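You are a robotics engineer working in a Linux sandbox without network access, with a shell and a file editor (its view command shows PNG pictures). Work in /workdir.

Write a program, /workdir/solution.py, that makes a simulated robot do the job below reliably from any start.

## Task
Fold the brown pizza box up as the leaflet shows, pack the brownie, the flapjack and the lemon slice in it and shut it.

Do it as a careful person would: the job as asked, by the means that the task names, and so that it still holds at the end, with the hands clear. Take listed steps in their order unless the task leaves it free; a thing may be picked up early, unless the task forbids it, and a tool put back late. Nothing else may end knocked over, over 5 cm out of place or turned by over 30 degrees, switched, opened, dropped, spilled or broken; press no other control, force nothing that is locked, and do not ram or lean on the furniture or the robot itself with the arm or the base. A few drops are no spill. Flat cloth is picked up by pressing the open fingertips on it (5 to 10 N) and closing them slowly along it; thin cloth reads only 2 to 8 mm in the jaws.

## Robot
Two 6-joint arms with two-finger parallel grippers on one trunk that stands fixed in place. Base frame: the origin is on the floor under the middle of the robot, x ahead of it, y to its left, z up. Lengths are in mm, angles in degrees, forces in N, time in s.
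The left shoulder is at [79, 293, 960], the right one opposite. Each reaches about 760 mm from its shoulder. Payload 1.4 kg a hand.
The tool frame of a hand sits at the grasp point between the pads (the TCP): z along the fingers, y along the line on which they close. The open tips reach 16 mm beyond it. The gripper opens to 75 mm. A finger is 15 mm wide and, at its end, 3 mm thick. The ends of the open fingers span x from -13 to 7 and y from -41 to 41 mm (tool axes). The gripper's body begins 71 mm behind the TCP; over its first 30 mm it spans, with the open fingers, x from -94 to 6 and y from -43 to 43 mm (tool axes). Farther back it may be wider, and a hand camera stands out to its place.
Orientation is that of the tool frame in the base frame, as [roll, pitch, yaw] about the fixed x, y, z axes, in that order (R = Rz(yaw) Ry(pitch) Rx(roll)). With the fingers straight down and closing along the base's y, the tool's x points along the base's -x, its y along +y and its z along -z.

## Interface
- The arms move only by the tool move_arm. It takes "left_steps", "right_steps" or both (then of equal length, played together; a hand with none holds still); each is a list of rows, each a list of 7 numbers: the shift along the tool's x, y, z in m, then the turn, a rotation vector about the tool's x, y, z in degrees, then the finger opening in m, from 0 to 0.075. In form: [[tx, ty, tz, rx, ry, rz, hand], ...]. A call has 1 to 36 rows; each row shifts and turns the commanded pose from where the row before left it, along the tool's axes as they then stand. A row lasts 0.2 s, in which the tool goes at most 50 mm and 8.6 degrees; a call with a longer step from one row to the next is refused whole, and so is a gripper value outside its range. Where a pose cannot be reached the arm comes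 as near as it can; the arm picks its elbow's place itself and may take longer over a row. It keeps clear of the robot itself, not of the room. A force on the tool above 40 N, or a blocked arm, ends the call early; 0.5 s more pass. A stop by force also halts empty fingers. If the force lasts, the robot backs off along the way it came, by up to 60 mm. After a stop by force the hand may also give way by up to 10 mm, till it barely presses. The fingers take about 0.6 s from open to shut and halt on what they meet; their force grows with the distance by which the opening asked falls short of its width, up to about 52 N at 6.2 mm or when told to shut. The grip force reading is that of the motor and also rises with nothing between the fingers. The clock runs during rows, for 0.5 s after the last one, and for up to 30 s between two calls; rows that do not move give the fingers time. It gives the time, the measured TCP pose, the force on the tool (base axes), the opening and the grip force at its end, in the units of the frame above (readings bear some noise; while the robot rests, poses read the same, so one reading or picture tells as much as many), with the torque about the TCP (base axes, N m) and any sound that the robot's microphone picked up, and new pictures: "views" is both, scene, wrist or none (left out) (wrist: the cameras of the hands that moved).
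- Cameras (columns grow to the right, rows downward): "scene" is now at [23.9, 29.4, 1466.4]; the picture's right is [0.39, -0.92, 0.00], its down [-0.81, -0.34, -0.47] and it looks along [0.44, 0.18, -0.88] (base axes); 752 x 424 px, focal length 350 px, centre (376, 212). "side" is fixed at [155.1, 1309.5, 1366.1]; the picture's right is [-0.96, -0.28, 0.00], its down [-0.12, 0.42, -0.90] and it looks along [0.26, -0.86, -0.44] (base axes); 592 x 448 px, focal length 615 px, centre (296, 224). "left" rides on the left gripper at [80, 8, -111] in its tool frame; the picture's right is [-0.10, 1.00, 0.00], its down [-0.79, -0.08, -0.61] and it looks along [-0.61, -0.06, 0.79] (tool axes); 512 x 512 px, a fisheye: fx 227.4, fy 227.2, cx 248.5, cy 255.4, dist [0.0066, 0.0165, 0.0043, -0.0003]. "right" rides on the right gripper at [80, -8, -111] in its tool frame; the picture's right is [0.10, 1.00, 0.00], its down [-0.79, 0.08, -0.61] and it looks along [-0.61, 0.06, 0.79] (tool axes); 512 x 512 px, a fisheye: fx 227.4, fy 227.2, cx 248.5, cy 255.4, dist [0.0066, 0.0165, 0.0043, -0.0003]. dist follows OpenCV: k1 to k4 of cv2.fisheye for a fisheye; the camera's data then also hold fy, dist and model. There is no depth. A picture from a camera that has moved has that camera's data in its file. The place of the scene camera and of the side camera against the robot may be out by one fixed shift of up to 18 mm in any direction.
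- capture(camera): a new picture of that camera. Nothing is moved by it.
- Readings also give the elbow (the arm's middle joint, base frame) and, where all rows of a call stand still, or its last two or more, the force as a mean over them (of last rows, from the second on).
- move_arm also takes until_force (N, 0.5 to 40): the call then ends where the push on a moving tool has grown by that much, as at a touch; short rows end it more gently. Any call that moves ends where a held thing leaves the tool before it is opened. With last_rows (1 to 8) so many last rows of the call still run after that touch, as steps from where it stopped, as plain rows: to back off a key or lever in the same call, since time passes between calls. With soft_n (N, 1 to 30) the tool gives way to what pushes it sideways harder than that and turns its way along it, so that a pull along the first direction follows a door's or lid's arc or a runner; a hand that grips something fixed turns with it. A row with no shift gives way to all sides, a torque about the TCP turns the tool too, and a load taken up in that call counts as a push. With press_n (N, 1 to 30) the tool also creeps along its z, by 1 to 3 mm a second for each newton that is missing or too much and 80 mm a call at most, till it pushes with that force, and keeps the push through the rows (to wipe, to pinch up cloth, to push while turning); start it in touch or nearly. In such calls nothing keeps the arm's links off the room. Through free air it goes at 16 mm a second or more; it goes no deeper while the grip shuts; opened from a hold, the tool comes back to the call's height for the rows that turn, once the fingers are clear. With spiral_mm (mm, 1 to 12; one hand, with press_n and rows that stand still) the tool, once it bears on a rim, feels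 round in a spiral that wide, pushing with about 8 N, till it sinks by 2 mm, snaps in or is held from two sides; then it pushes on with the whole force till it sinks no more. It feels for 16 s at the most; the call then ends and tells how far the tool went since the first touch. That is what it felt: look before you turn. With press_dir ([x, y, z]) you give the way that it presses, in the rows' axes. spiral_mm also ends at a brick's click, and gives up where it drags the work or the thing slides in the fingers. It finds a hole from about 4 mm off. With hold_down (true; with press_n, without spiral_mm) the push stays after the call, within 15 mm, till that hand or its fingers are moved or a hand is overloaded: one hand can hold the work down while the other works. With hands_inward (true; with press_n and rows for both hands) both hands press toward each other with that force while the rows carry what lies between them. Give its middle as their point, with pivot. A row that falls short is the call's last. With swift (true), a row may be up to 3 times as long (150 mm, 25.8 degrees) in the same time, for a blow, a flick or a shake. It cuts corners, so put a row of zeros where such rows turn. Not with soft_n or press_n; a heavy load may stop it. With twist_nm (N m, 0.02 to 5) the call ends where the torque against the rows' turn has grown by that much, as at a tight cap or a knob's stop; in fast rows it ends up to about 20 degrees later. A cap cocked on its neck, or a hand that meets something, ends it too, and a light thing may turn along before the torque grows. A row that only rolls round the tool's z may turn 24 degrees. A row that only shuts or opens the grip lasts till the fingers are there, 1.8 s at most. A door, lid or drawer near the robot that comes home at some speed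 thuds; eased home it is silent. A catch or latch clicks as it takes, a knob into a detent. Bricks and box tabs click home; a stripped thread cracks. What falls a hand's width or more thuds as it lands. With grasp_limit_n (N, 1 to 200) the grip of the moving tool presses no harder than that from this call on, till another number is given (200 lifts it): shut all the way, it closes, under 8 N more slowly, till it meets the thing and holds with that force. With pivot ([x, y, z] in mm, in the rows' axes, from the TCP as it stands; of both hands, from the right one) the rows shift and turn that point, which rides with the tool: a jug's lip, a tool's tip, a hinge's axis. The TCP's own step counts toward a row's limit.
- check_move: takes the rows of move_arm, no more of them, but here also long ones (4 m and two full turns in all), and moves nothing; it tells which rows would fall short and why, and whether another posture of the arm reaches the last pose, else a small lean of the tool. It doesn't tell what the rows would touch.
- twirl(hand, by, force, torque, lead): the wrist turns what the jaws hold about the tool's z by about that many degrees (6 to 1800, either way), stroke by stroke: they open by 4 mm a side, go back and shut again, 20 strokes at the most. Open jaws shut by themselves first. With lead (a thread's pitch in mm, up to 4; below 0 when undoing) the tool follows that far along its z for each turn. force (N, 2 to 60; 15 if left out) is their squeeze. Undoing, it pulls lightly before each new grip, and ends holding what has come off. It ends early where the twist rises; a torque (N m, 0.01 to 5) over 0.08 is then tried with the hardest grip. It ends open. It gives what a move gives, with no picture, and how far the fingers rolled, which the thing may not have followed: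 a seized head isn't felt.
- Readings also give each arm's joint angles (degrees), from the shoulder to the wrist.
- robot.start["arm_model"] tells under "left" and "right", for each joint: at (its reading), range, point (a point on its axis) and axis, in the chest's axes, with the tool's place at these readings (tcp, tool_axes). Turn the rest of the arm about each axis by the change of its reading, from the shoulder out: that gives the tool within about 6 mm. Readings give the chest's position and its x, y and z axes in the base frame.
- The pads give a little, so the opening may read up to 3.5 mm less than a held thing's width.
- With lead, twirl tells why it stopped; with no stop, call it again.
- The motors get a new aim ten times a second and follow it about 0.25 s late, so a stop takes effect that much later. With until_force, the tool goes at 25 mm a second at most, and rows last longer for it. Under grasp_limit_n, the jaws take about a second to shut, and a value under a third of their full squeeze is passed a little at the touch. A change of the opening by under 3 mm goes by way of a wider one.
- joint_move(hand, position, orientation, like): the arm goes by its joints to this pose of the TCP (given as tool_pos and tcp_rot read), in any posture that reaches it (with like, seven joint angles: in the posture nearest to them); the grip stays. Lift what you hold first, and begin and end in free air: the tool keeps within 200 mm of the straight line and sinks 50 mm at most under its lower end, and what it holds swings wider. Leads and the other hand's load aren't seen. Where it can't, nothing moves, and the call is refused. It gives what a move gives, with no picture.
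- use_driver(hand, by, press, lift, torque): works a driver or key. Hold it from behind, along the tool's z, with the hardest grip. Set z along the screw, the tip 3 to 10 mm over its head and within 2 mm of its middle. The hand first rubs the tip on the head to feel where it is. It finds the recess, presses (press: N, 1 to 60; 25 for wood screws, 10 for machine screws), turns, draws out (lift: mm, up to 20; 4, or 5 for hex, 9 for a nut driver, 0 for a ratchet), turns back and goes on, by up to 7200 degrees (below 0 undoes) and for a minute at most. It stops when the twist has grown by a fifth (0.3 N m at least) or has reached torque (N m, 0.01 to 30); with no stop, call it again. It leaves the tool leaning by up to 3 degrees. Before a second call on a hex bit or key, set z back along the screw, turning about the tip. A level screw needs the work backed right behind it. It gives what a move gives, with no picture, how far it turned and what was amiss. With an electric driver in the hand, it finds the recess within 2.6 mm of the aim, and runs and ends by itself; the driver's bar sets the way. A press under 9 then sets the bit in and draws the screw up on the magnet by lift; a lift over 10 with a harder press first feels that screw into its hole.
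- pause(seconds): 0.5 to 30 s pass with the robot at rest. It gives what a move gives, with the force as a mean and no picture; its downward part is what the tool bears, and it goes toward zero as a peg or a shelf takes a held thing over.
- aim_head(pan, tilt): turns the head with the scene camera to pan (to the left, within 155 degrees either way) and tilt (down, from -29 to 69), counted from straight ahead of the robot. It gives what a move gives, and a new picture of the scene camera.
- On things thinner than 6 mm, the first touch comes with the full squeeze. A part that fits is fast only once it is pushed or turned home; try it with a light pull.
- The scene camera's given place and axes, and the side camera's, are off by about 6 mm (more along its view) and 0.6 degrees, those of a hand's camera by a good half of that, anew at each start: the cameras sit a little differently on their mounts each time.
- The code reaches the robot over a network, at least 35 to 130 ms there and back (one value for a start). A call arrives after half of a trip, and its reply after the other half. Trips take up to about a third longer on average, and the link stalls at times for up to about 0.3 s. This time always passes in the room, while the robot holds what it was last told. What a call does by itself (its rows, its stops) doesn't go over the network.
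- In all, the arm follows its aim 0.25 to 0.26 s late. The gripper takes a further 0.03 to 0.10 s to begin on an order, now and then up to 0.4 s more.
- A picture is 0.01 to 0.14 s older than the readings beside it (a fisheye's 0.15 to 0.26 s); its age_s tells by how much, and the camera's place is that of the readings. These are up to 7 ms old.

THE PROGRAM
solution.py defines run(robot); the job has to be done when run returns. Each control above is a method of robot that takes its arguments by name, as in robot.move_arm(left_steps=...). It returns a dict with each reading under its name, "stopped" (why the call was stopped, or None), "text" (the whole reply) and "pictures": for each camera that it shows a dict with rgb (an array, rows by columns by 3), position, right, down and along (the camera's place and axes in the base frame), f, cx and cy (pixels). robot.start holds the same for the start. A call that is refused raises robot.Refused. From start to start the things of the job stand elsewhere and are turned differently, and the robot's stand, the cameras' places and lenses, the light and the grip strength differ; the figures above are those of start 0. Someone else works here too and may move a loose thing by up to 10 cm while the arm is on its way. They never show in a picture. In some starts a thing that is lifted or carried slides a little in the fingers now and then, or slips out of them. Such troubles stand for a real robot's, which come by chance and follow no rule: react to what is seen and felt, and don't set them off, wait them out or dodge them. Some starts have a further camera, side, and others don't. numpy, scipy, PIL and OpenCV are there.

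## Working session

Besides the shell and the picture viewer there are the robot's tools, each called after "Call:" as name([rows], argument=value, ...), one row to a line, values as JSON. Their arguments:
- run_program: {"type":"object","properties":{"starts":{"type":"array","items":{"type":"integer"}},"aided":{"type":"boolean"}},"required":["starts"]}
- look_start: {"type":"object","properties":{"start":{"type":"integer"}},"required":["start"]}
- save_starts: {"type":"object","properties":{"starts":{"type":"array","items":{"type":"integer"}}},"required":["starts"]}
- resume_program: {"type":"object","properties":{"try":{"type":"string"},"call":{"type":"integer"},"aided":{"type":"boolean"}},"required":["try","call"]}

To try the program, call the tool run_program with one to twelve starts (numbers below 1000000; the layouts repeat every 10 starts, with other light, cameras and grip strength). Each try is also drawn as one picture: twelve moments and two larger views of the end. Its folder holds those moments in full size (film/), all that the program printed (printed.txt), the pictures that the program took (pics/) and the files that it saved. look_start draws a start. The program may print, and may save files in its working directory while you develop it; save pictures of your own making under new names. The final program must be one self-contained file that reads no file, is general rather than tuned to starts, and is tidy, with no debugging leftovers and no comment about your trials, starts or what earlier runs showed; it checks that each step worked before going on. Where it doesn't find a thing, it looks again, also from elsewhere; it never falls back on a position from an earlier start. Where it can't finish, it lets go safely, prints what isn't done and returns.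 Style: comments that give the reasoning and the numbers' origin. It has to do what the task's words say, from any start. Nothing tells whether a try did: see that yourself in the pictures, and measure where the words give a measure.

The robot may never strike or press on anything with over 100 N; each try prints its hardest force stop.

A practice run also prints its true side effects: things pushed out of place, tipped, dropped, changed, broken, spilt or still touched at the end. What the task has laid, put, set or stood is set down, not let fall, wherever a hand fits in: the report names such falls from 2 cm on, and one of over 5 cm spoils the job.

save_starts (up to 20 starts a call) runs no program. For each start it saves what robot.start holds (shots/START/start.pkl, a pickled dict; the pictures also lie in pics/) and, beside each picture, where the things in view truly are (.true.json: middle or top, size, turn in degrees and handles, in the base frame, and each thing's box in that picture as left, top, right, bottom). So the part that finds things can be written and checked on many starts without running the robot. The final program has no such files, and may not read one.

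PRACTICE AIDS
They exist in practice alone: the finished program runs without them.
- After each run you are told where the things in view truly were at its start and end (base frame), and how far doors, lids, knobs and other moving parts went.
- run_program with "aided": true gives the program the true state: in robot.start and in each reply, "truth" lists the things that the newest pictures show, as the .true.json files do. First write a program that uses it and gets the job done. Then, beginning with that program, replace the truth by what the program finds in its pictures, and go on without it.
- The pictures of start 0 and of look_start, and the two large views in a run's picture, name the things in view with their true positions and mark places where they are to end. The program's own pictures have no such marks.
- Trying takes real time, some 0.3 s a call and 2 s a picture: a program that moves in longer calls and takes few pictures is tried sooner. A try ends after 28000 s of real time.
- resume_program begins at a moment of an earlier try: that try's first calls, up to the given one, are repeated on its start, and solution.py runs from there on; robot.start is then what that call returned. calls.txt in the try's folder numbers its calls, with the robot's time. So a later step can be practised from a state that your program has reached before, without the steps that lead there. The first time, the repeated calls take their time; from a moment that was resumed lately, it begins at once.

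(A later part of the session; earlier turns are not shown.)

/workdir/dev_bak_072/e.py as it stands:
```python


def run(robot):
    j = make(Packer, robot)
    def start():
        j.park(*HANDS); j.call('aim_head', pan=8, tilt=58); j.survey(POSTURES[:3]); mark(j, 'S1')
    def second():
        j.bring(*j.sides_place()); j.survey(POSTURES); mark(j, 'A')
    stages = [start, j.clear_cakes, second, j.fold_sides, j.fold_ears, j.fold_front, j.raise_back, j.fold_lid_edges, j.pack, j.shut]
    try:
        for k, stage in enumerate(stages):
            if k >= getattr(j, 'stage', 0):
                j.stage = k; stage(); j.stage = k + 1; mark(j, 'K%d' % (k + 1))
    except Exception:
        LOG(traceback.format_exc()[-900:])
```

```bash
cd /workdir/dev; cat b_box.py c_see.py
```

```text
# ---------------------------------------------------------------- the box

CARD = 2.9
FACE = CARD / 2
BASE_W, BASE_L, WALL = 91.6, 96.6, 53.0


def whole(half):
    return half + [(-x, y) for x, y in half[::-1]]


def make_panels():
    """The flat blank in its own frame: x across, y from the front wall to the lid, z up from
    the card's middle. Each panel: its parent, a point on its crease, the crease's axis (a
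    positive turn folds it up), and its outline, anticlockwise."""
    P = {'base': (None, (0, 0), (0, 0), whole([(91.6, -96.6), (91.6, 96.6)])),
         'front': ('base', (0, -96.6), (-1, 0), whole([(91.6, -149.6), (91.6, -96.6)])),
         'top': ('front', (0, -149.6), (-1, 0), whole([(88.5, -156.5), (88.5, -149.6)])),
         'inner': ('top', (0, -156.5), (-1, 0), whole([(34, -207.6), (34, -210.7), (68, -210.7), (68, -207.6),
                                                      (86.7, -207.6), (88.5, -156.5)])),
         'back': ('base', (0, 96.6), (1, 0), whole([(90.3, 96.6), (90.3, 149.5)])),
         'lid': ('back', (0, 149.5), (1, 0), whole([(87, 149.5), (87, 333)])),
         'flap': ('lid', (0, 333), (1, 0), whole([(82.4, 333), (70.8, 378.8)]))}
    for name, s in (('+', 1), ('-', -1)):
        def own(points):
            return [(s * x, y) for x, y in points][::s]
        P['side' + name] = ('base', (91.6 * s, 0), (0, -s), own([(91.6, -93.1), (144.8, -93.1), (144.8, 93.1), (91.6, 93.1)]))
        P['front ear' + name] = ('side' + name, (0, -93.1), (-1, 0),
                                 own([(93.5, -153.2), (133.2, -153.2), (142.9, -133.7), (142.9, -93.1), (93.5, -93.1)]))
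        P['back ear' + name] = ('side' + name, (0, 93.1), (1, 0),
                                own([(93.5, 93.1), (142.9, 93.1), (142.9, 133.7), (133.2, 153.4), (93.5, 153.4)]))
        P['wing' + name] = ('lid', (87 * s, 0), (0, -s), own([(87, 156), (99, 160.5), (111, 169), (122.5, 185),
                                                              (132.5, 205), (132.5, 310), (87, 326.8)]))
    return {n: (parent, vec(*at, 0), vec(*axis, 0), np.c_[np.array(line, float), np.zeros(len(line))])
            for n, (parent, at, axis, line) in P.items()}


PANELS = make_panels()
CREASES = [n for n in PANELS if n != 'base']


def panel_poses(angles):
    """Each panel's turn and shift from the flat blank, in the box's frame."""
    out = {'base': (np.eye(3), np.zeros(3))}
    for name in CREASES:
        parent, at, axis, _ = PANELS[name]
        R, t = out[parent]
        Q = turn(axis * angles[name])
        out[name] = (R @ Q, R @ (at - Q @ at) + t)
    return out


def family(name):
    """The numbers of the panels that turn with a crease."""
    return [list(PANELS).index(name)] + [k for child in CREASES if PANELS[child][0] == name for k in family(child)]


class Faces:
    """A thing's flat faces, and points along their outlines with the outward direction at each."""

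    def __init__(self, lines, thickness, step):
        self.lines, self.half, self.hulls = lines, thickness / 2, []
        face, at, out = [], [], []
        for k, line in enumerate(lines):
            self.hulls.append(ConvexHull(line[:, :2]).equations)
            for a, b in zip(line, np.roll(line, -1, 0)):
                length = np.linalg.norm(b - a)
                for t in np.linspace(3.5, length - 3.5, max(2, int(length / step))) if length > 12 else ():
                    face.append(k)
                    at.append(a + (b - a) * t / length)
                    out.append(np.cross(b - a, UP) / length)
        self.face, self.at, self.out = np.array(face), np.array(at), np.array(out)


class Thing:
    """Something on the table: its place (x, y, yaw) and the angles of its creases, if any."""

    def __init__(self, x, y, yaw):
        self.place, self.angles = vec(x, y, yaw), {}

    def moved(self, place=None, **angles):
        """The same thing at another place, or with some creases at other angles."""
        other = copy.copy(self)
        other.place, other.angles = vec(*(self.place if place is None else place)), {**self.angles, **angles}
        return other

    def corners(self):
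        return [line @ R.T + t for line, R, t in zip(self.faces.lines, *self.poses())]

    def distance(self, place):
        """How far it lies from a place; a degree counts as 2 mm, as it does 115 mm from the middle."""
        return np.linalg.norm((self.place - place) * (1, 1, 2))


class Box(Thing):
    """The box. It may be rocked forward about the foot of its front wall."""
    faces = Faces([line for _, _, _, line in PANELS.values()], CARD, 5.0)
    foot = vec(0, -BASE_L - FACE, -FACE)
    name, rock = 'card', 0.0

    def __init__(self, x, y, yaw):
        super().__init__(x, y, yaw)
        self.angles = dict.fromkeys(CREASES, 0.0)

    @property
    def R(self):
        return turn(UP * self.place[2]) @ turn((self.rock, 0, 0))

    def rocked(self, rock):
        other = self.moved()
        other.rock = rock
        return other

    def at(self, *p):
        """A point of the box's frame in the room."""
        return vec(*self.place[:2], TABLE + FACE) + turn(UP * self.place[2]) @ self.foot + self.R @ (p - self.foot)

    def local(self, p):
        return (p - self.at(0, 0, 0)) @ self.R

    def poses(self):
        R, t = map(np.array, zip(*panel_poses(self.angles).values()))
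        return self.R @ R, t @ self.R.T + self.at(0, 0, 0)

    def point(self, name, x, y, z=0.0):
        """A point of the flat blank in the room, and its panel's axes."""
        R, t = panel_poses(self.angles)[name]
        return self.at(*(R @ vec(x, y, z) + t)), self.R @ R


CAKE = vec(100, 40, 21)


class Cake(Thing):
    """A slice: a block whose length lies along its yaw."""
    faces = Faces([np.c_[whole([(a / 2, -b / 2), (a / 2, b / 2)]), np.zeros(4)]
                   for a, b in CAKE[[[0, 1], [0, 2], [0, 2], [2, 1], [2, 1]]]], 0.0, 4.0)
    sides = np.array([turn(v) for v in ((0, 0, 0), (90, 0, 0), (-90, 0, 0), (0, 90, 0), (0, -90, 0))])

    def __init__(self, name, x, y, yaw, floor=TABLE):
        super().__init__(x, y, yaw)
        self.name, self.floor = name, floor

    def poses(self):
        R = turn(UP * self.place[2])
        return R @ self.sides, (self.sides[:, :, 2] * CAKE / 2) @ R.T + vec(*self.place[:2], self.floor + CAKE[2] / 2)


def crease(box, name, along=0.0):
    """A crease in the room: the point `along` mm from its middle (counted in the blank's x or y),
    its axis, and the parent panel's outward direction and normal."""
    parent, at, axis, line = PANELS[name]
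    R, t = panel_poses(box.angles)[parent]
    run = abs(axis)
    on = line[np.linalg.norm(np.cross(line - at, axis), axis=1) < 0.1] @ run
    p = at + run * ((on.min() + on.max()) / 2 + along)
    return box.at(*(R @ p + t)), box.R @ R @ axis, box.R @ R @ np.cross(UP, axis), box.R @ R @ UP


# ---------------------------------------------------------------- seeing

# Colours as the logs of red over blue ("warmth") and of red over green: light and shade leave these as they are.
COLOURS = {'grey': (0, 0), 'card': (0.42, 0.16), 'brownie': (0.42, 0.28), 'flapjack': (0.93, 0.32), 'lemon slice': (1.04, 0.13)}
CAKES = ('brownie', 'flapjack', 'lemon slice')
WARM = 0.22      # half way from grey to card


class View:
    """A picture with its camera's place p and axes R (columns: right, down, along)."""

    def __init__(self, picture):
        self.lens = {k: v for k, v in picture.items() if k in ('f', 'fy', 'cx', 'cy', 'dist')}
        self.lens['cx'] -= 0.5       # the arrays count from a pixel's middle, the lens from its corner
        self.lens['cy'] -= 0.9
        self.p = vec(*picture['position'])
        self.R = Rotation.from_matrix(np.c_[picture['right'], picture['down'], picture['along']]).as_matrix()
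        self.rgb = gaussian_filter(np.asarray(picture['rgb'], np.float32), (0.6, 0.6, 0))
        # Most bright things in view (table, wall, leaflet) are grey, which tells the exposure and the colour cast.
        logs = np.log(self.rgb + 4)
        logs -= np.median(logs[logs[..., 2] > np.percentile(logs[..., 2], 85)], 0)
        self.blue, self.hue = logs[..., 2], logs[..., :1] - logs[..., :0:-1]
        self.warmth = self.hue[..., 0]
        dark = (self.blue < -0.8) & (self.warmth < 0.15)      # the hands, and what is in their way
        self.robot = cv2.dilate(cv2.morphologyEx(dark.astype(np.float32), cv2.MORPH_OPEN, np.ones((3, 3))), np.ones((5, 5)))

    def coloured(self, name):
        """Where the picture has a thing's colour."""
        hue = gaussian_filter(self.hue, (0.8, 0.8, 0))
        off = {n: np.linalg.norm((hue - c) * (1, 2), axis=2) for n, c in COLOURS.items()}
        return np.float32((off[name] == np.min(list(off.values()), 0)) & (off[name] < 0.3))

    def pixels(self, P):
        x, y, z = np.moveaxis((P - self.p) @ self.R, -1, 0)
        L = self.lens
        if 'dist' in L:
            r = np.hypot(x, y) + 1e-9
            t = np.arctan2(r, z)
            s = t * np.polyval([*L['dist'][::-1], 1], t * t) / r
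        else:
            s = 1 / np.maximum(z, 1e-3)
        return np.stack([L['cx'] + L['f'] * x * s, L['cy'] + L.get('fy', L['f']) * y * s], -1)

    def ray(self, u, v):
        L = self.lens
        x, y = (u - L['cx']) / L['f'], (v - L['cy']) / L.get('fy', L['f'])
        if 'dist' not in L:
            return self.R @ unit((x, y, 1))
        t = r = np.hypot(x, y) + 1e-9
        for _ in range(12):
            t = r / np.polyval([*L['dist'][::-1], 1], t * t)
        return self.R @ vec(np.sin(t) * x / r, np.sin(t) * y / r, np.cos(t))

    def shows(self, uv):
        h, w = self.warmth.shape
        ok = (uv[..., 0] > 4) & (uv[..., 0] < w - 5) & (uv[..., 1] > 4) & (uv[..., 1] < h - 5)
        if 'dist' in self.lens:
            ok &= np.hypot(uv[..., 0] - self.lens['cx'], uv[..., 1] - self.lens['cy']) < 248
        return ok


def sample(image, uv):
    return map_coordinates(image, [uv[..., 1], uv[..., 0]], order=1, mode='nearest')


def rims(thing, sides, pick):
    """Outline points in the room, each on the given side of its face's thickness."""
    R, t = thing.poses()
    face = thing.faces.face[pick]
    return np.einsum('nij,nj->ni', R[face], thing.faces.at[pick] + sides[:, None] * UP) + t[face]


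class Outline:
    """Where a camera should see a thing's faces end in front of something else."""

    def __init__(self, thing, view, only=None):
        faces = thing.faces
        R, t = thing.poses()
        pick = np.nonzero(np.isin(faces.face, range(len(R)) if only is None else only))[0]
        P, N = rims(thing, np.zeros(len(pick)), pick), R[faces.face[pick], :, 2]
        O = np.einsum('nij,nj->ni', R[faces.face[pick]], faces.out[pick])
        w = np.cross(P - view.p, np.cross(N, O))
        w *= (np.where(np.sum(w * O, 1) < 0, -1, 1) / (np.linalg.norm(w, axis=1) + 1e-9))[:, None]
        sides = faces.half * np.sign(np.sum(w * N, 1))
        P = P + sides[:, None] * N
        # A ray just outside the outline has to pass every face, or meet it well behind.
        rays = P + 1.5 * w - view.p
        behind = np.full(len(P), np.inf)
        for Rk, tk, hull in zip(R, t, faces.hulls):
            eye, d = (view.p - tk) @ Rk, rays @ Rk
            far = -eye[2] / np.where(abs(d[:, 2]) < 1e-9, 1e-9, d[:, 2])
            inside = ((eye[:2] + far[:, None] * d[:, :2]) @ hull[:, :2].T + hull[:, 2] < 0.5).all(1)
            behind = np.where(inside & (far > 0), np.minimum(behind, (far - 1) * np.linalg.norm(rays, axis=1)), behind)
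        uv = view.pixels(P)
        keep = (behind > 12) & view.shows(uv)
        self.view, self.pick, self.sides, self.uv = view, pick[keep], sides[keep], uv[keep]
        self.clear = np.isinf(behind[keep])
        along = view.pixels(P[keep] + np.cross(N, O)[keep]) - self.uv
        self.m = np.c_[along[:, 1], -along[:, 0]] / (np.linalg.norm(along, axis=1)[:, None] + 1e-9)
        self.m *= np.where(np.sum(self.m * (view.pixels((P + w)[keep]) - self.uv), 1) < 0, -1, 1)[:, None]

    def steps(self, reach):
        """The best step across the outline within so many pixels: its place, its height, and whether
        the thing shows there at all. Card and cakes are darker in blue than the table, and a cut
        edge is darker than the card behind it."""
        view, s = self.view, np.arange(-reach - 3.5, reach + 3.51, 0.5)
        X = self.uv[:, None] + s[None, :, None] * self.m[:, None]
        along = self.m[:, None, ::-1] * (1.5, -1.5)
        blue = sum(sample(view.blue, X + k * along) for k in (-1, 0, 1)) / 3
        warm = sample(view.warmth, X)
        inner, outer = warm[:, :-12], warm[:, 12:]
        score = (blue[:, 8:-4] - blue[:, 4:-8]) * (inner > WARM) * np.where(self.clear[:, None], inner - outer > 0.15, outer > WARM)
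        k, rows = (np.minimum(score, 0.25 + 0.3 * score) * (1 - 0.3 * (s[6:-6] / (reach + 1)) ** 2)).argmax(1), np.arange(len(X))
        k = k.clip(1, score.shape[1] - 2)
        a, b, c = score[rows, k - 1], score[rows, k], score[rows, k + 1]
        d = s[6:-6][k] + np.clip(0.25 * (a - c) / np.minimum(a - 2 * b + c, -1e-6), -0.5, 0.5)
        hidden = sample(view.robot, self.uv) > 0.3
        return self.uv + d[:, None] * self.m, np.where(hidden, 0, b), ~hidden


def agreement(thing, views, reach=1.0):
    """Of the outline's points that show, how many have an edge under them, and how many there are."""
    found = [Outline(thing, view).steps(reach) for view in views]
    return sum(np.clip(height / 0.16, 0, 1).sum() for _, height, _ in found), sum(shown.sum() for _, _, shown in found)


def refine(thing, views, spread, reaches=(6, 3, 1.5), only=None):
    """Fits a thing's place and some of its angles to the edges in the pictures. `spread` tells by how
    much each of them may be off: 'place' (x, y, yaw), or a crease."""
    names = [n for n in spread if n != 'place']
    start = np.r_[thing.place, [thing.angles[n] for n in names]]
    size = np.r_[spread['place'], [spread[n] for n in names]]

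    def posed(x):
        return thing.moved(x[:3], **dict(zip(names, x[3:])))
    x = start
    for reach in reaches:
        marks = []
        for view in views:
            line = Outline(posed(x), view, only)
            found, height, _ = line.steps(reach)
            ok = height > 0.1
            marks.append((view, line.sides[ok], line.pick[ok], found[ok], line.m[ok] * np.where(line.clear[ok], 1, 0.5)[:, None]))

        def misfit(x):
            now = posed(x)
            return np.concatenate([np.sum((view.pixels(rims(now, sides, pick)) - found) * m, 1)
                                   for view, sides, pick, found, m in marks] + [(x - start) / size])
        x = least_squares(misfit, x, loss='cauchy', f_scale=max(0.5, reach / 4), x_scale=size, max_nfev=25).x
    return posed(x)


def scan(box, views, name):
    """Tries a crease at all angles, the front and the back wall together with the creases that hang on
    them. The likeliest few are fitted, and that is kept whose edges are then best seen."""
    # Unless the inner wall is right in, the front wall springs back by 40 degrees or more.
    tries = {'front': [dict(front=a, top=b / 2, inner=b / 2) for a in range(0, 51, 5) for b in range(0, 121, 10)]
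             + [dict(front=90, top=80, inner=100)],
             'back': [dict(back=a, lid=b) for a in range(0, 96, 6) for b in range(0, 97, 4)]
             }.get(name, [{name: a} for a in range(0, 88 if 'side' in name else 125, 3)])

    def merit(box, reach=1.5):
        hits, count = agreement(box, views, reach=reach)
        return hits - 0.45 * count
    boxes = [box.moved(**angles) for angles in tries]
    if len(tries[0]) > 1:
        spread = {'place': (3, 3, 2), **dict.fromkeys(tries[0], 5.0)}
        boxes = [refine(b, views, spread, (4, 2)) for b in sorted(boxes, key=lambda b: merit(b, 4))[-5:]]
    return max(boxes, key=merit)


CELL = 3.0      # mm a pixel in pictures of the table from straight above


def from_above(view, low, high):
    """Points of a patch of the table, where they lie in the picture, and whether they show."""
    x, y = np.meshgrid(np.arange(low[0], high[0], CELL), np.arange(low[1], high[1], CELL))
    P = np.stack([x, y, np.full_like(x, TABLE)], -1)
    uv = view.pixels(P)
    return P, uv, view.shows(uv) & ((P - view.p) @ view.R[:, 2] > 0)


def shadow(thing, view, low, shape, grow=0.0):
    """The part of a patch of the table that a thing hides from a camera."""
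    mask = np.zeros(shape, np.uint8)
    for P in thing.corners():
        d = P - view.p
        d[:, 2] = np.minimum(d[:, 2], -30)
        flat = view.p[:2] + d[:, :2] * ((TABLE - view.p[2]) / d[:, 2:])
        cv2.fillPoly(mask, [np.round((flat - low) / CELL * 16).astype(np.int32)], 1, shift=4)
    return cv2.distanceTransform(1 - mask, cv2.DIST_L2, 3) * CELL <= grow


def search(thing, view, within, turns, others=()):
    """Slides the thing's shape over the table, at each of the turns. Returns the best place and a score
    of 1 at most: how much of a 12 mm rim inside its outline is dark or brown, and outside it is not,
    times the share of its middle that has its colour."""
    size = 12 * CELL + max(np.linalg.norm(P[:, :2] - thing.place[:2], axis=1).max() + 1.5 * (P[:, 2].max() - TABLE) for P in thing.corners())
    low = thing.place[:2] - size
    P, uv, shown = from_above(view, low - within, low + 2 * size + within)
    solid = np.float32((view.warmth > WARM) | (view.blue < -0.55))
    if thing.name == 'card':      # cakes count as part of the box, since they may lie in it
        own = np.float32(view.warmth > WARM)
    else:                         # and card counts as ground for a cake
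        own = view.coloured(thing.name)
        solid *= 1 - cv2.morphologyEx(view.coloured('card'), cv2.MORPH_OPEN, np.ones((5, 5)))
    shown &= sample(view.robot * (1 - cv2.dilate(own, np.ones((9, 9)))), uv) < 0.5
    for other in others:
        shown &= ~shadow(other, view, low - within, shown.shape, 6)
    solid, own = (2 * sample(solid, uv) - 1) * shown, np.where(shown, sample(own, uv), 0.3)

    def mean(image, weight):
        return cv2.matchTemplate(np.float32(image), np.float32(weight / abs(weight).sum()), cv2.TM_CCORR)
    best = (-np.inf, None)
    for spin in turns:
        mask = shadow(thing.moved(thing.place + (0, 0, spin)), view, low, (int(2 * size / CELL),) * 2).astype(np.uint8)
        inside, outside = (cv2.distanceTransform(m, cv2.DIST_L2, 3) * CELL for m in (mask, 1 - mask))
        score = mean(solid, np.where(mask, inside < 13, -1.0 * (outside < 13))) * np.minimum(1.4 * mean(own, 1.0 * (inside > 9)), 1)
        row, column = np.unravel_index(score.argmax(), score.shape)
        if score.max() > best[0]:
            best = score.max(), thing.moved(thing.place + (*(vec(column, row) * CELL - within), spin))
    return best[1], best[0]


def table_edges(view):
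    """The x of the table's near edge and the y of its right end: long straight steps from grey up to white."""
    P, uv, shown = from_above(view, (170, -650), (700, 500))
    blue = sample(view.blue, uv)
    grey = shown & (sample(view.warmth, uv) < WARM)

    def edge(blue, grey):
        step = np.clip(blue[:, 4:] - blue[:, :-4], 0, 0.3) * (grey[:, 4:] & grey[:, :-4] & (blue[:, 4:] > -0.35))
        return gaussian_filter(step.sum(0), 1).argmax() + 2
    near = edge(blue, grey)
    return P[0, near, 0], P[edge(blue[:200, near:].T, grey[:200, near:].T), 0, 1]


def fit_camera(view, box, shift, spin, reaches):
    """Moves a camera, which may be out by so many mm and degrees, until the flat blank's outline falls
    on its picture. Returns the fit's information matrix, or None where the outline is not there."""
    prior = np.repeat((shift, spin), 3) / 0.3      # against a scatter of 0.3 pixels
    start, x = (view.p, view.R), np.zeros(6)

    def place(x):
        view.p, view.R = start[0] + x[:3], turn(x[3:]) @ start[1]
    for reach in reaches:
        line = Outline(box, view)
        found, height, _ = line.steps(reach)
        ok = height > 0.15
        P = rims(box, line.sides[ok], line.pick[ok])

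        def misfit(x):
            place(x)
            return np.r_[np.sum((view.pixels(P) - found[ok]) * line.m[ok], 1), x / prior]
        fit = least_squares(misfit, x, loss='cauchy', f_scale=max(0.5, reach / 6))
        x = fit.x
        place(x)
    if np.sum(abs(fit.fun[:-6]) < 0.7) < max(70, 0.65 * ok.sum()):
        place(np.zeros(6))
        return None
    return fit.jac.T @ fit.jac


def tip_offset(view, p, R, gap):
    """How far the fingers' ends lie from where the camera's data put them (tool axes).
    Each finger's end is the topmost point of a dark shape; it is the corner at x = 7."""
    rays = []
    half = gap / 2 + 1.5
    for s in (-1, 1):
        guess = view.pixels(p + R @ vec(7, s * half, 16))
        u, v = np.meshgrid(np.arange(-14, 14, 0.25), np.arange(-14, 14, 0.25))
        grey = sample(view.rgb[..., 0], np.stack([u + guess[0], v + guess[1]], -1))
        dark, light = np.percentile(grey, 3), np.median(grey[:40])
        shape = grey < (dark + light) / 2
        count, label = cv2.connectedComponents(shape.astype(np.uint8))
        if light < 1.7 * dark or not shape[-1].any():
            return None
        shape = label == np.bincount(label[-1][shape[-1]]).argmax()
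        top = np.nonzero(shape.any(1))[0][0]
        if top < 4 or top > 96:
            return None
        rays.append(view.ray(guess[0] + u[top:top + 4][shape[top:top + 4]].mean(), guess[1] + v[top, 0]))
    far = np.linalg.lstsq(np.c_[-rays[0], rays[1]], 2 * half * R[:, 1], rcond=None)[0]
    return R.T @ (view.p + (far[0] * rays[0] + far[1] * rays[1]) / 2 - p) - vec(7, 0, 16)


# How far an arm's faults may be expected to go: joint zeros, base, camera (degrees and mm).
FAULT_SIZE = vec(1.5, 1.5, 1.5, 2.5, 2, 2.5, 6, 6, 6, 1, 1, 1, 4, 4, 4, 1, 1, 2)


def calibrate(arms, places, sightings):
    """Fits both arms' faults, and the places where the blank has lain, to the hand cameras' views of it."""
    def misfit(x):
        boxes, out = [Box(*place) for place in x[36:].reshape(-1, 3)], []
        for hand, q, way, (lens_p, lens_R), k, (p_in_box, R_in_box), weight in sightings:
            p, R = arms[hand].mount(q, way, x[:18] if hand == 'left' else x[18:36])
            out.append(weight @ np.r_[p + R @ lens_p - boxes[k].at(*p_in_box), turn_of(R @ lens_R @ (boxes[k].R @ R_in_box).T)])
        return np.r_[np.ravel(out), x[:36] / np.tile(FAULT_SIZE, 2), (x[36:] - np.ravel(places)) / 30]

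    fit = least_squares(misfit, np.r_[arms['left'].fault, arms['right'].fault, np.ravel(places)], loss='soft_l1', f_scale=2, ftol=1e-4)
    arms['left'].fault, arms['right'].fault = fit.x[:18], fit.x[18:36]
    LOG('resid', fit.fun[:6 * len(sightings)].reshape(-1, 6).std(0))   #D
    return list(fit.x[36:].reshape(-1, 3))
```

```bash
cd /workdir/dev; cat d_job0.py; cat e.py; cat ../mk
```

```text
# ---------------------------------------------------------------- looking about

def heading(deg):
    return vec(cosd(deg), sind(deg), 0)


def outward(hand, p):
    return unit((np.asarray(p) - (60, 300 * SIDE[hand], 0)) * (1, 1, 0))


def hand_axes(hand, p, out=0.0, aside=0.0, roll=0.0):
    """Fingers down at p, leaning away from the shoulder by `out`, to the left by `aside`, and rolled."""
    e = outward(hand, p)
    z = np.tan(np.radians(out)) * e + np.tan(np.radians(aside)) * np.cross(UP, e) - UP
    return frame(z, -e) @ turn(UP * roll)


# Postures for the survey, spread over those of the work: the tip's place from the blank's middle
# (ahead, toward the hand's own side, up), then the hand's lean, lean aside and roll.
POSTURES = ((-60, 60, 150, 5, 0, 0), (-20, -10, 100, 30, -20, 50), (-40, 100, 110, 10, 20, -50),
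            (0, 0, 200, 5, 0, 0), (20, 40, 90, 35, 20, 0), (-80, 20, 90, -5, -15, -20), (-50, -30, 120, 25, 10, 60))


class Eyes(Body):
    """Adds the cameras, and what they have shown."""

    def __init__(self, robot):
        super().__init__(robot)
        self.box, self.cakes = None, {}
        self.scene = None              # the scene camera's pose, once it has been checked against the hands'
        self.sightings, self.places, self.tips = [], [], {h: [] for h in HANDS}

    def hand_view(self, hand):
        """A picture from a hand's camera, placed by what is known of the arm's faults."""
        arm = self.arms[hand]
        view = View(self.call('capture', camera=hand)['pictures'][hand])
        _, _, p, R = links(hand, arm.q)
        view.mount = R.T @ (view.p - p), R.T @ view.R
        p, R = arm.mount(arm.q, arm.way, arm.fault)
        view.p, view.R, view.tool = p + R @ view.mount[0], R @ view.mount[1], (p, R)
        keep(self, view, hand)   #D
        return view

    def scene_view(self):
        view = View(self.call('capture', camera='scene')['pictures']['scene'])
        view.p, view.R = self.scene or (view.p, view.R)
        keep(self, view, 'scene')   #D
        return view

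    def park_way(self, hand):
        p = vec(270, 430 * SIDE[hand], 960)
        return Way(p, hand_axes(hand, p, 5), speed=45, free=True)

    def park(self, *hands):
        self.move(**{h: self.park_way(h) for h in hands})

    def look_way(self, hand, p, out=5.0, aside=0.0, roll=0.0):
        """Open fingers over p, so that the camera sees what lies there; nearer and more aslant if need be."""
        for lean in np.arange(out, 60, 2):
            R = hand_axes(hand, p, lean, aside, roll)
            if self.arms[hand].solve(p, R)[1] > 14:
                break
            p = p - 8 * outward(hand, p)
        return Way(p, R, 75, speed=45, free=True)

    def find_blank(self):
        """The flat blank in the scene camera's picture. The head turns only if it is not there."""
        for turned in (None, (25, 55), (-10, 55), (8, 45)):
            if turned:
                self.call('aim_head', pan=turned[0], tilt=turned[1])
                self.scene = None
            view = self.scene_view()
            blank, score = search(Box(480, 150, 0), view, vec(220, 320), np.arange(-60, 61, 5))
            if score > 0.35:
                return refine(blank, [view], {'place': (20, 20, 10)}, (4, 2, 1.5)), view
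        raise Failed('the flat box is nowhere to be seen')

    def sight(self, hand, way):
        """Looks at the blank from one posture and notes where that puts the camera and the fingers."""
        arm = self.arms[hand]
        self.move(**{hand: way}, rest=2)
        view = self.hand_view(hand)
        tip = tip_offset(view, *view.tool, arm.opening)
        if tip is not None:
            self.tips[hand].append(tip)
        blank = search(self.box, view, vec(75, 75), np.arange(-12, 13, 3))[0]
        info = fit_camera(view, blank, 20, 6, (22, 14, 8, 5, 3))
        LOG(hand, 'tip', tip, 'fit', info is not None)   #D
        if info is not None:
            # A picture's own scatter (half a pixel), and what the arm's model cannot follow.
            spread = np.linalg.inv(info) * 0.25 + np.diag(vec(0.4, 0.4, 0.4, 0.1, 0.1, 0.1) ** 2)
            self.sightings.append((hand, arm.q.copy(), arm.way.copy(), view.mount, len(self.places) - 1,
                                   (blank.local(view.p), blank.R.T @ view.R), np.linalg.inv(np.linalg.cholesky(spread))))

    def survey(self, postures):
        """Each hand looks at the flat blank, whose shape is known, from several postures. That gives the
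        arms' faults, and then the scene camera's. It counts only if the blank lay still meanwhile."""
        self.park(*HANDS)
        self.box = self.find_blank()[0]
        for _ in range(3):
            self.places.append(self.box.place)
            old = len(self.sightings)
            for hand, s in SIDE.items():
                for x, y, z, out, aside, roll in postures:
                    self.sight(hand, self.look_way(hand, self.box.at(0, 0, z) + (x, s * y, 0), out, s * aside, s * roll))
                p, R = self.arms[hand].aim
                self.move(**{hand: [Way(p + 40 * UP, R), self.park_way(hand)]})
            self.box, view = self.find_blank()
            if self.box.distance(self.places[-1]) > 3:
                del self.sightings[old:]
            elif all(sum(s[0] == h for s in self.sightings) > 1 and self.tips[h] for h in HANDS):
                break
        else:
            raise Failed('the hand cameras do not find the flat box')
        self.places = calibrate(self.arms, self.places, self.sightings)
        for hand, arm in self.arms.items():
            # The pads' rounded ends reach 2 mm beyond the corner that the camera sees.
            arm.fingers = np.median(self.tips[hand], 0) + 2 * UP
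            arm.aim = arm.pose(arm.aim_q + PLAY * arm.way)
        self.box.place = self.places[-1]
        if fit_camera(view, self.box, 15, 0.8, (12, 6, 3, 2)) is not None:
            self.scene = view.p, view.R
        self.edge, self.end = table_edges(view)
        gauge(self)   #D

    def fit_box(self, views, unsure=()):
        """The box as the pictures show it, or None. `unsure` are creases that may stand at any angle."""
        best, most, angles = None, 0, self.box.angles
        if angles['front'] < 80:      # till the roll holds them, standing sides may have been pushed outward
            unsure = [n for n in ('side+', 'side-') if angles[n] > 40 and n not in unsure] + list(unsure)
        found = search(self.box, views[0], vec(130, 130), np.arange(-24, 25, 4))[0]
        sure = [k for k in range(len(PANELS)) if not any(k in family(name) for name in unsure)]
        for box in [found] if self.box.distance(found.place) < 8 else [self.box, found]:
            box = refine(box, views, {'place': (10, 10, 5)}, (8, 4), sure)
            for name in unsure:
                box = scan(box, views, name)
            # The roll holds the sides and the ears; till then they may give, as the back and the lid do after it.
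            loose = ('back', 'lid') if box.angles['front'] > 80 else [n for n in CREASES if abs(box.angles[n]) > 5]
            box = refine(box, views, {'place': (5, 5, 3), **dict.fromkeys(loose, 3.0), **dict.fromkeys(unsure, 5.0)}, (4, 2, 1.5))
            hits, count = agreement(box, views)
            LOG('   fit', round(hits), count)   #D
            if hits > max(most, 0.4 * count, 40):
                best, most = box, hits
        return best

    def look(self, *unsure, hand='left', y=25.0):
        """Looks down on the box, from elsewhere if that does not show it, and takes over what is seen."""
        for shift in ((0, 0, 0), (-50, 50 * SIDE[hand], 20), (-50, -50, 20)):
            self.move(**{hand: self.look_way(hand, self.box.at(0, y * SIDE[hand], 195) + shift)}, rest=2)
            view = self.hand_view(hand)
            box = self.fit_box([view], unsure)
            if box:
                self.box = box
                versus(self, 'look')   #D
                self.park(hand)
                return view
        raise Failed('the box is not where it was')

    def seen_in(self, view):
        """The box, with its creases as they are known, where a picture shows it; the old one if that fits better."""
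        seen = refine(search(self.box, view, vec(130, 130), np.arange(-24, 25, 6))[0], [view], {'place': (10, 10, 5)}, (8, 4, 2))
        near = refine(self.box, [view], {'place': (6, 6, 3)}, (8, 4, 2))
        LOG('   confirm', seen.place - self.box.place, near.place - self.box.place, [round(agreement(b, [view])[0]) for b in (seen, near, self.box)])   #D
        return max((self.box, near, seen), key=lambda box: agreement(box, [view])[0])

    def confirm(self, hand):
        """A last look from just above: someone may have moved the box while the hand was on its way.
        The two hands' cameras may disagree by 8 mm or so, which is no cause for alarm."""
        seen = self.seen_in(self.hand_view(hand))
        if self.box.distance(seen.place) > 15:
            self.box = seen
            raise Failed('the box has been moved')
        return seen

    def withdraw(self):
        """Both hands let go and rise clear of the box, toward their own shoulders. Where one is in the
        other's way, that one goes on the second round."""
        for hand in HANDS * 2:
            arm = self.arms[hand]
            p, R = arm.pose()
            if np.linalg.norm(p - self.park_way(hand).p) < 20:
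                continue
            rise = [Way(p + z * UP - 0.2 * z * outward(hand, p), R, speed=20) for z in range(20, 121, 20)]
            try:
                if arm.opening > arm.gap + 1:
                    self.move(**{hand: Way(p, R, min(arm.opening + 30, 75))}, rest=3)
                self.move(**{hand: [w for w in rise if w.p[2] < TABLE + 220 and arm.solve(w.p, R)[1] > 5] + [self.park_way(hand)]})
            except (Failed, self.robot.Refused) as why:
                print('drawing the %s hand back: %s' % (hand, why))

    def insist(self, what, done, step, check, tries=4):
        """Does a step, looks, and does it again until the look shows that it has worked."""
        for _ in range(tries):
            if done():
                return
            try:
                step()
            except (Failed, self.robot.Refused) as why:
                print('%s: %s; trying again' % (what, why))
                LOG('!!', what, why)   #D
                self.withdraw()
            check()
        if not done():
            raise Failed(what + ' did not work')


def run(robot):
    if robot.start['time_s'] > 1 and RESUME is None:
        print(robot.start['text'])
        for c in ('scene', 'left', 'right'): robot.capture(camera=c)
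        return
    j = make(Packer, robot)
    def start():
        j.park(*HANDS); j.call('aim_head', pan=8, tilt=58); j.survey(POSTURES[:3]); mark(j, 'S1')
    def second():
        j.bring(*j.sides_place()); j.survey(POSTURES); mark(j, 'A')
    stages = [start, j.clear_cakes, second, j.fold_sides, j.fold_ears, j.fold_front, j.raise_back, j.fold_lid_edges, j.pack, j.shut]
    try:
        for k, stage in enumerate(stages):
            if k >= getattr(j, 'stage', 0):
                j.stage = k; stage(); j.stage = k + 1; mark(j, 'K%d' % (k + 1))
    except Exception:
        LOG(traceback.format_exc()[-500:])
#!/usr/bin/env python3
# mk [-r RUN MARK] files... : joins dev files into solution.py
import sys,pickle,base64,py_compile,glob
a=sys.argv[1:]; res=None
if a[0]=='-r':
    f=glob.glob(f'/workdir/runs/{a[1]}*/mark_{a[2]}.pkl')[0]; b=open(f,'rb').read(); res=base64.b64encode(b).decode(); print('resume',f.split('/')[3],'call',pickle.loads(b)[0]); a=a[3:]
s=''.join(open('/workdir/dev/'+f).read() for f in ['a_core.py','b_box.py','c_see.py','d_job0.py']+a[:-1]+['z_dev.py']+a[-1:])
s+='\nRESUME = %r\n'%res
open('/workdir/solution.py','w').write(s); py_compile.compile('/workdir/solution.py',doraise=True)
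```

```bash
cd /workdir/dev; cat f_fold.py
```

```text
# ---------------------------------------------------------------- folding the base

def fold_axes(box, name, lean, flip=1, pitch=0.0):
    """Jaws across a crease, fingers square to the parent panel, then leaning the way that it folds."""
    _, A, _, N = crease(box, name)
    return turn(A * lean) @ frame(-N, A * flip) @ turn((0, pitch, 0))


def lowest(R, gap=0.0):
    """How far the lowest corner of the fingers' ends lies below their middle."""
    return max(-(R @ vec(x, y, 0))[2] for x in (-6, 7) for y in (-gap / 2 - 3, gap / 2 + 3))


class Flap:
    """Poses of shut fingers at the free edge of a flap that swings up about a crease of the base."""

    def __init__(self, box, name, length, along, flip, pitch=0.0):
        self.box, self.name, self.length, self.flip, self.pitch = box, name, length, flip, pitch
        self.C, self.A, self.O, _ = crease(box, name, along)
        self.force = 245 / length
        self.under = min(length / 5.5, 25)

    def way(self, angle, tilt, under=0.0, off=0.0, z=0.0, inward=0.0, fold=0.0, down=0.0, **more):
        d = turn(self.A * angle) @ self.O
        n = np.cross(self.A, d)
        p = self.C + self.length * d - FACE * n - under * (UP if angle < 90 else d) + (off + 3) * self.O + z * UP
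        pitch = self.pitch * min((p[2] - TABLE) / 85, 1)
        return Way(p, fold_axes(self.box, self.name, tilt, self.flip, pitch), 0, push=fold * n - inward * d - down * UP, **more)


class Folder(Eyes):
    def least_lean(self, hand, points, roll=0.0, aside=0.0):
        """The least lean from the shoulder at which a hand gets to all the points with room to spare."""
        for lean in np.arange(0, 61, 2.0):
            if all(self.arms[hand].solve(p, hand_axes(hand, p, lean, aside, roll))[1] > 14 for p in points):
                return lean
        raise Failed('the %s hand cannot reach %s' % (hand, np.round(points[0])))

    def slide(self, goal, press=8.0):
        start = self.box.place
        goal = goal + np.clip(0.25 * (goal - start), (-5, -5, -5), (5, 5, 5))
        boxes = [Box(*place) for place in np.linspace(start, goal, int(self.box.distance(goal) / 8) + 2)]
        hover, come, drag, leave = {}, {}, {}, {}
        for hand, spot in (('left', (8, 128, FACE)), ('right', (-40, -170, FACE))):
            points = [b.at(*spot) for b in boxes]
            lean = self.least_lean(hand, [p + 80 * UP for p in points])
            axes = [hand_axes(hand, p, lean) for p in points]
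            points = [p + lowest(R) * UP for p, R in zip(points, axes)]
            hover[hand] = Way(points[0] + 80 * UP, axes[0], 0, free=True)
            come[hand] = [Way(points[0] + 8 * UP, axes[0], speed=20), Way(points[0], axes[0], speed=4), Way(points[0], axes[0], push=-press * UP)]
            drag[hand] = [Way(p, R, push=press * (0.45 * unit(p - o) - UP)) for p, o, R in zip(points[1:], points, axes[1:])]
            drag[hand].append(Way(points[-1], axes[-1], push=-press * UP))
            leave[hand] = [Way(points[-1], axes[-1]), Way(points[-1] + 90 * UP, axes[-1])]
        self.move(**hover, rest=2)
        self.confirm('left')
        self.move(**come)
        self.move(**drag, rest=2)
        self.box.place = goal
        for h in HANDS: where(self, h, 'slid')   #D
        self.move(**leave)
        self.park('right')

    def bring(self, *goal):
        self.insist('sliding the box', lambda: self.box.distance(goal) < 12, lambda: self.slide(vec(*goal)), self.look, 5)

    def hold(self, hand, spot, out, aside=0.0, roll=0.0, press=16.0, gap=0.0):
        """Pins the blank to the table with the fingers' ends."""
        p = self.box.at(*spot, FACE)
        R = hand_axes(hand, p, out, aside, roll)
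        p = p + lowest(R, gap) * UP
        self.move(**{hand: Way(p + 85 * UP, R, gap, free=True)}, rest=2)
        self.confirm(hand)
        self.move(**{hand: [Way(p + 8 * UP, R, speed=25), Way(p, R, speed=4), Way(p, R, push=-press * UP)]})
        self.pin = hand, p, R, press

    def brace(self, force):
        """The pinning hand's order for taking a sideways force as well."""
        hand, p, R, press = self.pin
        return {hand: Way(p, R, push=force - press * UP)}

    def unpin(self):
        hand, p, R, _ = self.pin
        self.move(**{hand: [Way(p, R), Way(p + 85 * UP, R)]})
        self.park(hand)

    def bears(self, hand, flap):
        """Whether the fingers still push on the flap: once they slip off, the arm catches up with its order."""
        arm = self.arms[hand]
        LOG('   bears', (links(hand, arm.q)[2] - links(hand, arm.told)[2]) @ flap.O)   #D
        return (links(hand, arm.q)[2] - links(hand, arm.told)[2]) @ flap.O > 8

    def back_off(self, hand, flap):
        p, R = self.arms[hand].pose()
        self.move(**{hand: [Way(p, R), Way(p + 25 * UP, R), flap.way(0, 0, off=12, z=p[2] - TABLE + 25)]}, **self.brace(0 * UP))

    def lift_edge(self, hand, flap, end, until, rise, shove=9.5):
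        """Runs the fingers' ends along the table into the edge of a flat flap, and draws the edge up by friction."""
        way = end.way
        self.move(**{hand: [way(0, 7, off=9, z=70, free=True), way(0, 7, off=9, z=8, speed=20)]})
        self.settle(hand, within=2)
        self.move(**{hand: [way(0, 7, off=8, speed=4), way(0, 7, off=8, down=3), way(0, 7, down=3, inward=1, speed=4)]}, rest=0)
        self.move(**{hand: way(0, 7, down=2.5, inward=shove)}, **self.brace(shove / 3 * flap.O))
        where(self, hand, 'engaged')   #D
        self.move(**{hand: [way(t, 7, z=min(t / 2, rise), inward=shove, fold=0.8 * end.force * min(t / 12, 0.9 + t / 180))
                            for t in np.linspace(0, until, 15)[1:]]})
        where(self, hand, 'lifted'); show(self, 'lifted', hand)   #D
        if self.bears(hand, flap):
            angle = np.degrees(np.arcsin(min((self.arms[hand].pose()[0] - end.C)[2] / end.length, 1)))
            self.move(**{hand: [way(angle, 7, fold=0.4 * end.force), way(angle / 2, 3, off=12)]}, **self.brace(0 * UP))
        else:
            self.back_off(hand, flap)

    def scoop(self, hand, flap, end, until, rise, lifted):
        """Gets a flat flap up to about 55 degrees. Friction on its edge lifts `end`, the flap or its last
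        part, far enough for a crease to take a set; then the fingers come again, behind the edge."""
        way, inward = flap.way, 2.5 + 0.85 * flap.force
        for attempt in range(4):
            if lifted and not attempt:
                self.move(**{hand: way(0, -5, off=10, z=70, free=True)})
            else:
                self.lift_edge(hand, flap, end, until, rise)
            self.move(**{hand: [way(0, -5, off=10, z=10, speed=15), way(0, -5, off=8, down=1, speed=5), way(0, -5, down=1, speed=6),
                                way(0, -5, down=1, inward=inward)]}, **self.brace(0.4 * inward * flap.O))
            where(self, hand, 'under'); show(self, '', hand)   #D
            self.move(**{hand: [way(t, -5, min(flap.under, t), inward=inward * np.interp(t, (20, 45), (1, 0.6)),
                                    fold=flap.force * np.clip((t - 9) / 15, 0, 1)) for t in range(6, 55, 4)]})
            where(self, hand, 'second'); show(self, 'second', hand)   #D
            if self.bears(hand, flap):
                return
            self.back_off(hand, flap)
        raise Failed('the %s would not come up' % flap.name)

    def push_home(self, hand, toward, most):
        """Pushes harder until the tip has got as far as it was told to. The arm gives about 5 mm a newton."""
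        arm = self.arms[hand]
        (p, R), push, more = arm.aim, arm.push[:3], 0
        for _ in range(4):
            short = -self.miss(hand) @ toward
            if short < 1.5 or more >= most:
                break
            more = min(more + 0.3 + 0.2 * short, most)
            self.move(**{hand: Way(p, R, push=push + more * toward)})

    def raise_side(self, name, hand, along, flip, pin):
        flap, first = Flap(self.box, name, 53.2, along, flip), self.box.angles[name]
        way = flap.way
        self.move(**{hand: way(0, 5, off=12, z=100, free=True)})
        self.hold(*pin)
        if first < 40:
            self.scoop(hand, flap, flap, 42, 4, first > 9)
        else:
            self.move(**{hand: [way(first, -5, 8, off=18, z=40), way(first, -5, 8, off=18, speed=15)]})
        self.move(**{hand: [way(t, -5, 8, inward=max(0, (75 - t) / 10), fold=4.6) for t in np.arange(max(first, 60), 125, 8)]})
        where(self, hand, 'over'); show(self, 'over', hand)   #D
        self.move(**{hand: [way(t, -5, 8, fold=4.6 + (t - 122) / 25) for t in range(130, 149, 6)]}, **self.brace(1.5 * flap.O))
        self.push_home(hand, turn(flap.A * 238) @ flap.O, 4)
        where(self, hand, 'home'); show(self, 'home', hand)   #D
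        self.call('pause', seconds=10)
        self.move(**{hand: [way(t, -5, 8, fold=(t - 80) / 20) for t in (135, 115, 95)] + [way(80, -5, 5, off=8), way(80, -2, off=8, z=50)]},
                  **self.brace(0 * UP))
        self.park(hand)
        self.unpin()
        # Its ears have been bent outward a little, against the table.
        self.box.angles.update({name: 87, 'front ear' + name[-1]: -8, 'back ear' + name[-1]: -8})

    def sides_place(self):
        """Turned so that each hand gets at one side; the near side's edge needs the table under it."""
        return max(417, self.edge + 95), 130, 38

    def fold_sides(self):
        for name, how in (('side-', ('right', -72, 1, ('left', (8, -72), 27, -27, -23))),
                          ('side+', ('left', 70, -1, ('right', (-2, 70), 28, -3, -95)))):
            def step():
                self.bring(*self.sides_place())
                self.raise_side(name, *how)
            self.insist('raising a side', lambda: self.box.angles[name] > 82, step, lambda: self.look(name))
            mark(self, name)   #D

    def push_ear(self, hand, name, roll, until=143):
        C, A, O, N = crease(self.box, name)
        C = C + A * (TABLE + 20 - C[2]) / A[2]
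        R = hand_axes(hand, C, self.least_lean(hand, [C + 50 * turn(A * t) @ O + 40 * UP for t in (-30, 30, 90, 145)], roll), 0, roll)
        outer = -np.sign(R[:, 1] @ N)
        corners = [R @ vec(7, outer * y, -h) for h in (0, 28) for y in (15, 18 + 0.27 * h)]

        def way(angle, force=0.0, z=0.0, **more):
            d = turn(A * angle) @ O
            n = np.cross(A, d)
            r = np.interp(angle, (30, 90), (48, 43))
            return Way(C + r * d - (max(n @ c for c in corners) + FACE) * n - (d @ corners[0]) * d + z * UP, R, 30, push=force * n, **more)
        first = self.box.angles[name] - 16
        self.move(**{hand: [way(first, z=50, free=True), way(first, z=40)]})
        self.settle(hand, within=2)
        self.move(**{hand: [way(first, speed=15)] + [way(t, np.clip((t - first - 12) / 8, 0, 1.8)) for t in np.linspace(first + 10, until, 19)]})
        where(self, hand, name); show(self, '', hand)   #D
        self.call('pause', seconds=8)
        self.move(**{hand: [way(until - 25, 1), way(95), way(65), way(65, z=55)]})

    def stand_corner(self, hand, name, roll):
        """Folding an ear pushes its side outward; a push on their corner stands it up again."""
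        C, A, O, N = crease(self.box, name)
        inward = unit(N * (1, 1, 0))
        p = C + A * (TABLE + 20 - C[2]) / A[2] + 20 * UP - 6 * O - 7 * inward
        R = hand_axes(hand, p, self.least_lean(hand, [p - 18 * inward + 40 * UP], roll), 0, roll)
        self.move(**{hand: [Way(p - 18 * inward + 35 * UP, R, 0, free=True), Way(p - 18 * inward, R, speed=20), Way(p, R, speed=8),
                            Way(p + 5 * inward, R, push=3.5 * inward)]}, rest=4)
        where(self, hand, 'nudge'); show(self, '', hand)   #D
        self.move(**{hand: [Way(p - 15 * inward, R), Way(p - 15 * inward + 40 * UP, R)]})

    def fold_ears(self):
        # The check looks from the box's other end: from straight above, an ear is only a line.
        for end, hand, rolls, pin, y in (('back ear', 'left', (-75, -100), ('right', (0, -82), 27), -60),
                                         ('front ear', 'right', (90, 100), ('left', (0, 75), 20), 25)):
            def amiss():
                return [(s, roll) for s, roll in zip('+-', rolls) if self.box.angles[end + s] < 75 or self.box.angles['side' + s] < 80]

            def step():
                self.bring(*EARS_PLACE)
                self.hold(*pin, press=19, gap=70)
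                for s, roll in amiss():
                    if self.box.angles[end + s] < 75:
                        self.push_ear(hand, end + s, roll)
                    self.stand_corner(hand, end + s, roll)
                    self.box.angles.update({end + s: 88, 'side' + s: 85})
                self.park(hand)
                self.unpin()
            self.insist('folding the ears in', lambda: not amiss(), step, lambda: self.look(end + '+', end + '-', y=y))
            mark(self, end)   #D

    def clicks(self):
        return self.heard.count('click')

    def curl(self):
        return self.box.angles['top'] + self.box.angles['inner']

    def raise_front(self):
        """Stands the front wall against the ears, by the far edge of the strip that hangs on it."""
        box, flap = self.box, Flap(self.box, 'front', 111, -12, 1, -15)
        first, last = 60, 90
        if box.angles['front'] + self.curl() < 40:
            self.scoop('right', flap, Flap(box, 'inner', 51.1, -12, 1), 50, 9, box.angles['front'] + self.curl() > 15)
        else:      # it has sprung back from an earlier go, and stands in an arch
            edge = box.point('inner', -12, -207.6)[0] - flap.C
            flap = Flap(box, 'front', np.linalg.norm(edge), -12, 1, -15)
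            first = np.degrees(np.arctan2(edge[2], edge @ flap.O))
            last = first + 90 - box.angles['front']
            self.move(right=[flap.way(first, -5, 15, off=28, z=50, free=True), flap.way(first, -5, 15, off=28, speed=15)])
        self.move(right=[flap.way(t, -5, 22, inward=max(0, (80 - t) / 10), fold=2.0) for t in np.linspace(first, last, 7)])
        where(self, 'right', 'up'); show(self, 'up', 'right'); mark(self, 'G')   #D

    def roll_over(self):
        """One finger's back leads the inner wall over; the jaws open so that the other stays outside the front wall."""
        (C, A, O, _), arm = crease(self.box, 'front', -12), self.arms['right']

        def way(t):
            d, n = turn(A * t) @ UP, turn(A * t) @ -O
            # The finger starts low on the 51 mm strip, as the soft arm may run ahead and off its edge.
            lead = C + WALL * UP + 6.9 * turn(A * t / 2) @ UP + np.interp(t, (30, 75), (29, 37)) * d - FACE * n
            tilt = np.interp(t, (0, 60, 90, 120, 160), (-5, -25, -25, -14, 0))
            inward = turn(A * tilt) @ -O
            lead = lead - np.interp(t, (70, 110), (3, 0)) * inward
            gap = max(((C - lead) @ O + FACE) / cosd(tilt) + np.interp(t, (10, 45, 88, 115), (0, 15, 15, 0)), 0)
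            push = np.interp(t, (0, 15, 70), (2, 4.4, 5.2)) * (max(cosd(t), 0.1) * -O - 1.15 * sind(t) * UP)
            return Way(lead - gap / 2 * inward, fold_axes(self.box, 'front', tilt, 1, np.interp(t, (60, 150), (-15, -7.5))), gap, push=push)
        for part in np.array_split(np.arange(7.5, 151, 7.5), 5):
            if part[-1] > self.curl():
                self.move(right=[way(t) for t in part if t > self.curl()])
                if part[-1] > 80:
                    self.push_home('right', -UP, 8)
                fingers(self, 'right', part[-1]); show(self, '', 'right')   #D
                if part[-1] == 60 and self.miss('right') @ O > 11:
                    raise Failed('the finger slipped off the inner wall')
            if part[-1] == 90:
                self.unpin()
        # The tabs have to ride over the floor, and that takes the whole grip at the inner wall's very edge.
        # With 32 mm between them the fingers get down there before the tabs touch.
        for _ in range(3):
            p, R = arm.pose()[0], way(180).R
            p = vec(*(p - (32 - arm.opening) / 2 * O)[:2], TABLE + CARD + 1)
            self.move(right=Way(p, R, 32, speed=4, push=-7 * UP), rest=2)
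            self.push_home('right', -UP, 8)
            fingers(self, 'right', 'low'); show(self, '', 'right')   #D
            self.move(right=[Way(p, R, push=-UP), Way(p + 6 * O, R, 18, speed=2), Way(p + 10 * O, R, 0)], rest=7)
            fingers(self, 'right', 'squeezed'); show(self, '', 'right'); mark(self, 'H')   #D
            if arm.opening < 11:
                break
        if not 6 < arm.opening < 11:
            raise Failed('the inner wall did not close on the ears')
        self.box.angles.update({'front': 90, 'top': 80, 'inner': 100}, **{n: 90 for n in CREASES if 'side' in n or 'ear' in n})

    def lock_roll(self):
        """Begins with the roll in the jaws. The tabs lie over their slots only while it is squeezed, so the
        fingers slide down it with a light grip, and their friction draws the inner wall down."""
        arm = self.arms['right']
        p, R = arm.pose()
        high, low = vec(*p[:2], TABLE + 24), vec(*p[:2], TABLE + 4)
        if p[2] < TABLE + 15:
            self.move(right=Way(p, R, 26), rest=3)
            self.move(right=Way(high, R, speed=8))
            self.move(right=Way(high, R, 0), rest=4)
        fingers(self, 'right', 'high'); show(self, '', 'right', True)   #D
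        self.move(right=Way(high, R, push=-18 * UP), rest=4)
        fingers(self, 'right', 'borne'); show(self, '', 'right', True)   #D
        self.move(right=Way(low, R, push=-18 * UP, speed=4), rest=6, grasp_limit_n=16)
        fingers(self, 'right', 'slid'); show(self, '', 'right', True)   #D
        self.move(right=Way(low, R), rest=2)
        p, R = arm.pose()
        self.move(right=Way(p, R, 45), rest=4, grasp_limit_n=200)
        self.move(right=Way(vec(*p[:2], TABLE + 103), R))
        show(self, 'open', 'right', True)   #D
        if self.clicks() < 2:
            self.press_roll(vec(*p[:2], TABLE + 58))
        self.park('right')

    def press_roll(self, top):
        """Sets the shut fingers across the roll's top and bears down, for tabs that have caught but not clicked."""
        arm, Y = self.arms['right'], self.box.R[:, 1]
        top, across = top + Y, frame(-UP, -Y) @ turn((12, 0, 0))
        self.move(right=[Way(top + 45 * UP, across, 0), Way(top + 8 * UP, across)])
        self.settle('right', within=1)
        if arm.opening > 1:
            raise Failed('the inner wall has sprung up again')
        self.move(right=[Way(top, across, speed=3), Way(top, across, push=-4 * UP)])
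        fingers(self, 'right', 'on top')   #D
        top = arm.pose()[0]
        for force in (12, 19):
            self.move(right=Way(top, across, push=-force * UP), rest=6)
            fingers(self, 'right', force)   #D
            if self.clicks() > 1:
                break
        self.move(right=[Way(top, across), Way(top + 45 * UP, across)])

    def wall_way(self, z, **more):
        """The right hand's pose over the rolled wall."""
        return Way(self.box.at(-10, -93.2, z), self.box.R @ frame(-UP, (-1, 0, 0)) @ turn((0, -18, 0)), **more)

    def grip_wall(self, z):
        self.move(right=self.wall_way(110, gap=45, free=True), rest=2)
        self.box = self.confirm('right')
        self.move(right=self.wall_way(66))
        self.settle('right', within=2)
        self.move(right=self.wall_way(z, speed=15))
        self.settle('right', within=1.5)
        self.move(right=self.wall_way(z, gap=0), rest=4)
        fingers(self, 'right', 'wall')   #D
        if not 5 < self.arms['right'].opening < 12:
            raise Failed('the fingers did not get the front wall')

    def fold_front(self):
        def step():
            if self.curl() > 165:
                self.grip_wall(24)
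            else:
                self.fold_ears()
                self.bring(*EARS_PLACE)
                self.hold('left', (0, 50), 10, gap=70)
                self.raise_front()
                self.roll_over()
            self.lock_roll()
        self.insist('locking the front wall', lambda: self.clicks() > 1 and self.curl() > 165, step,
                    lambda: self.look() if self.clicks() > 1 else self.look('front', hand='right'), 5)


EARS_PLACE = (415, 112, 2)
```

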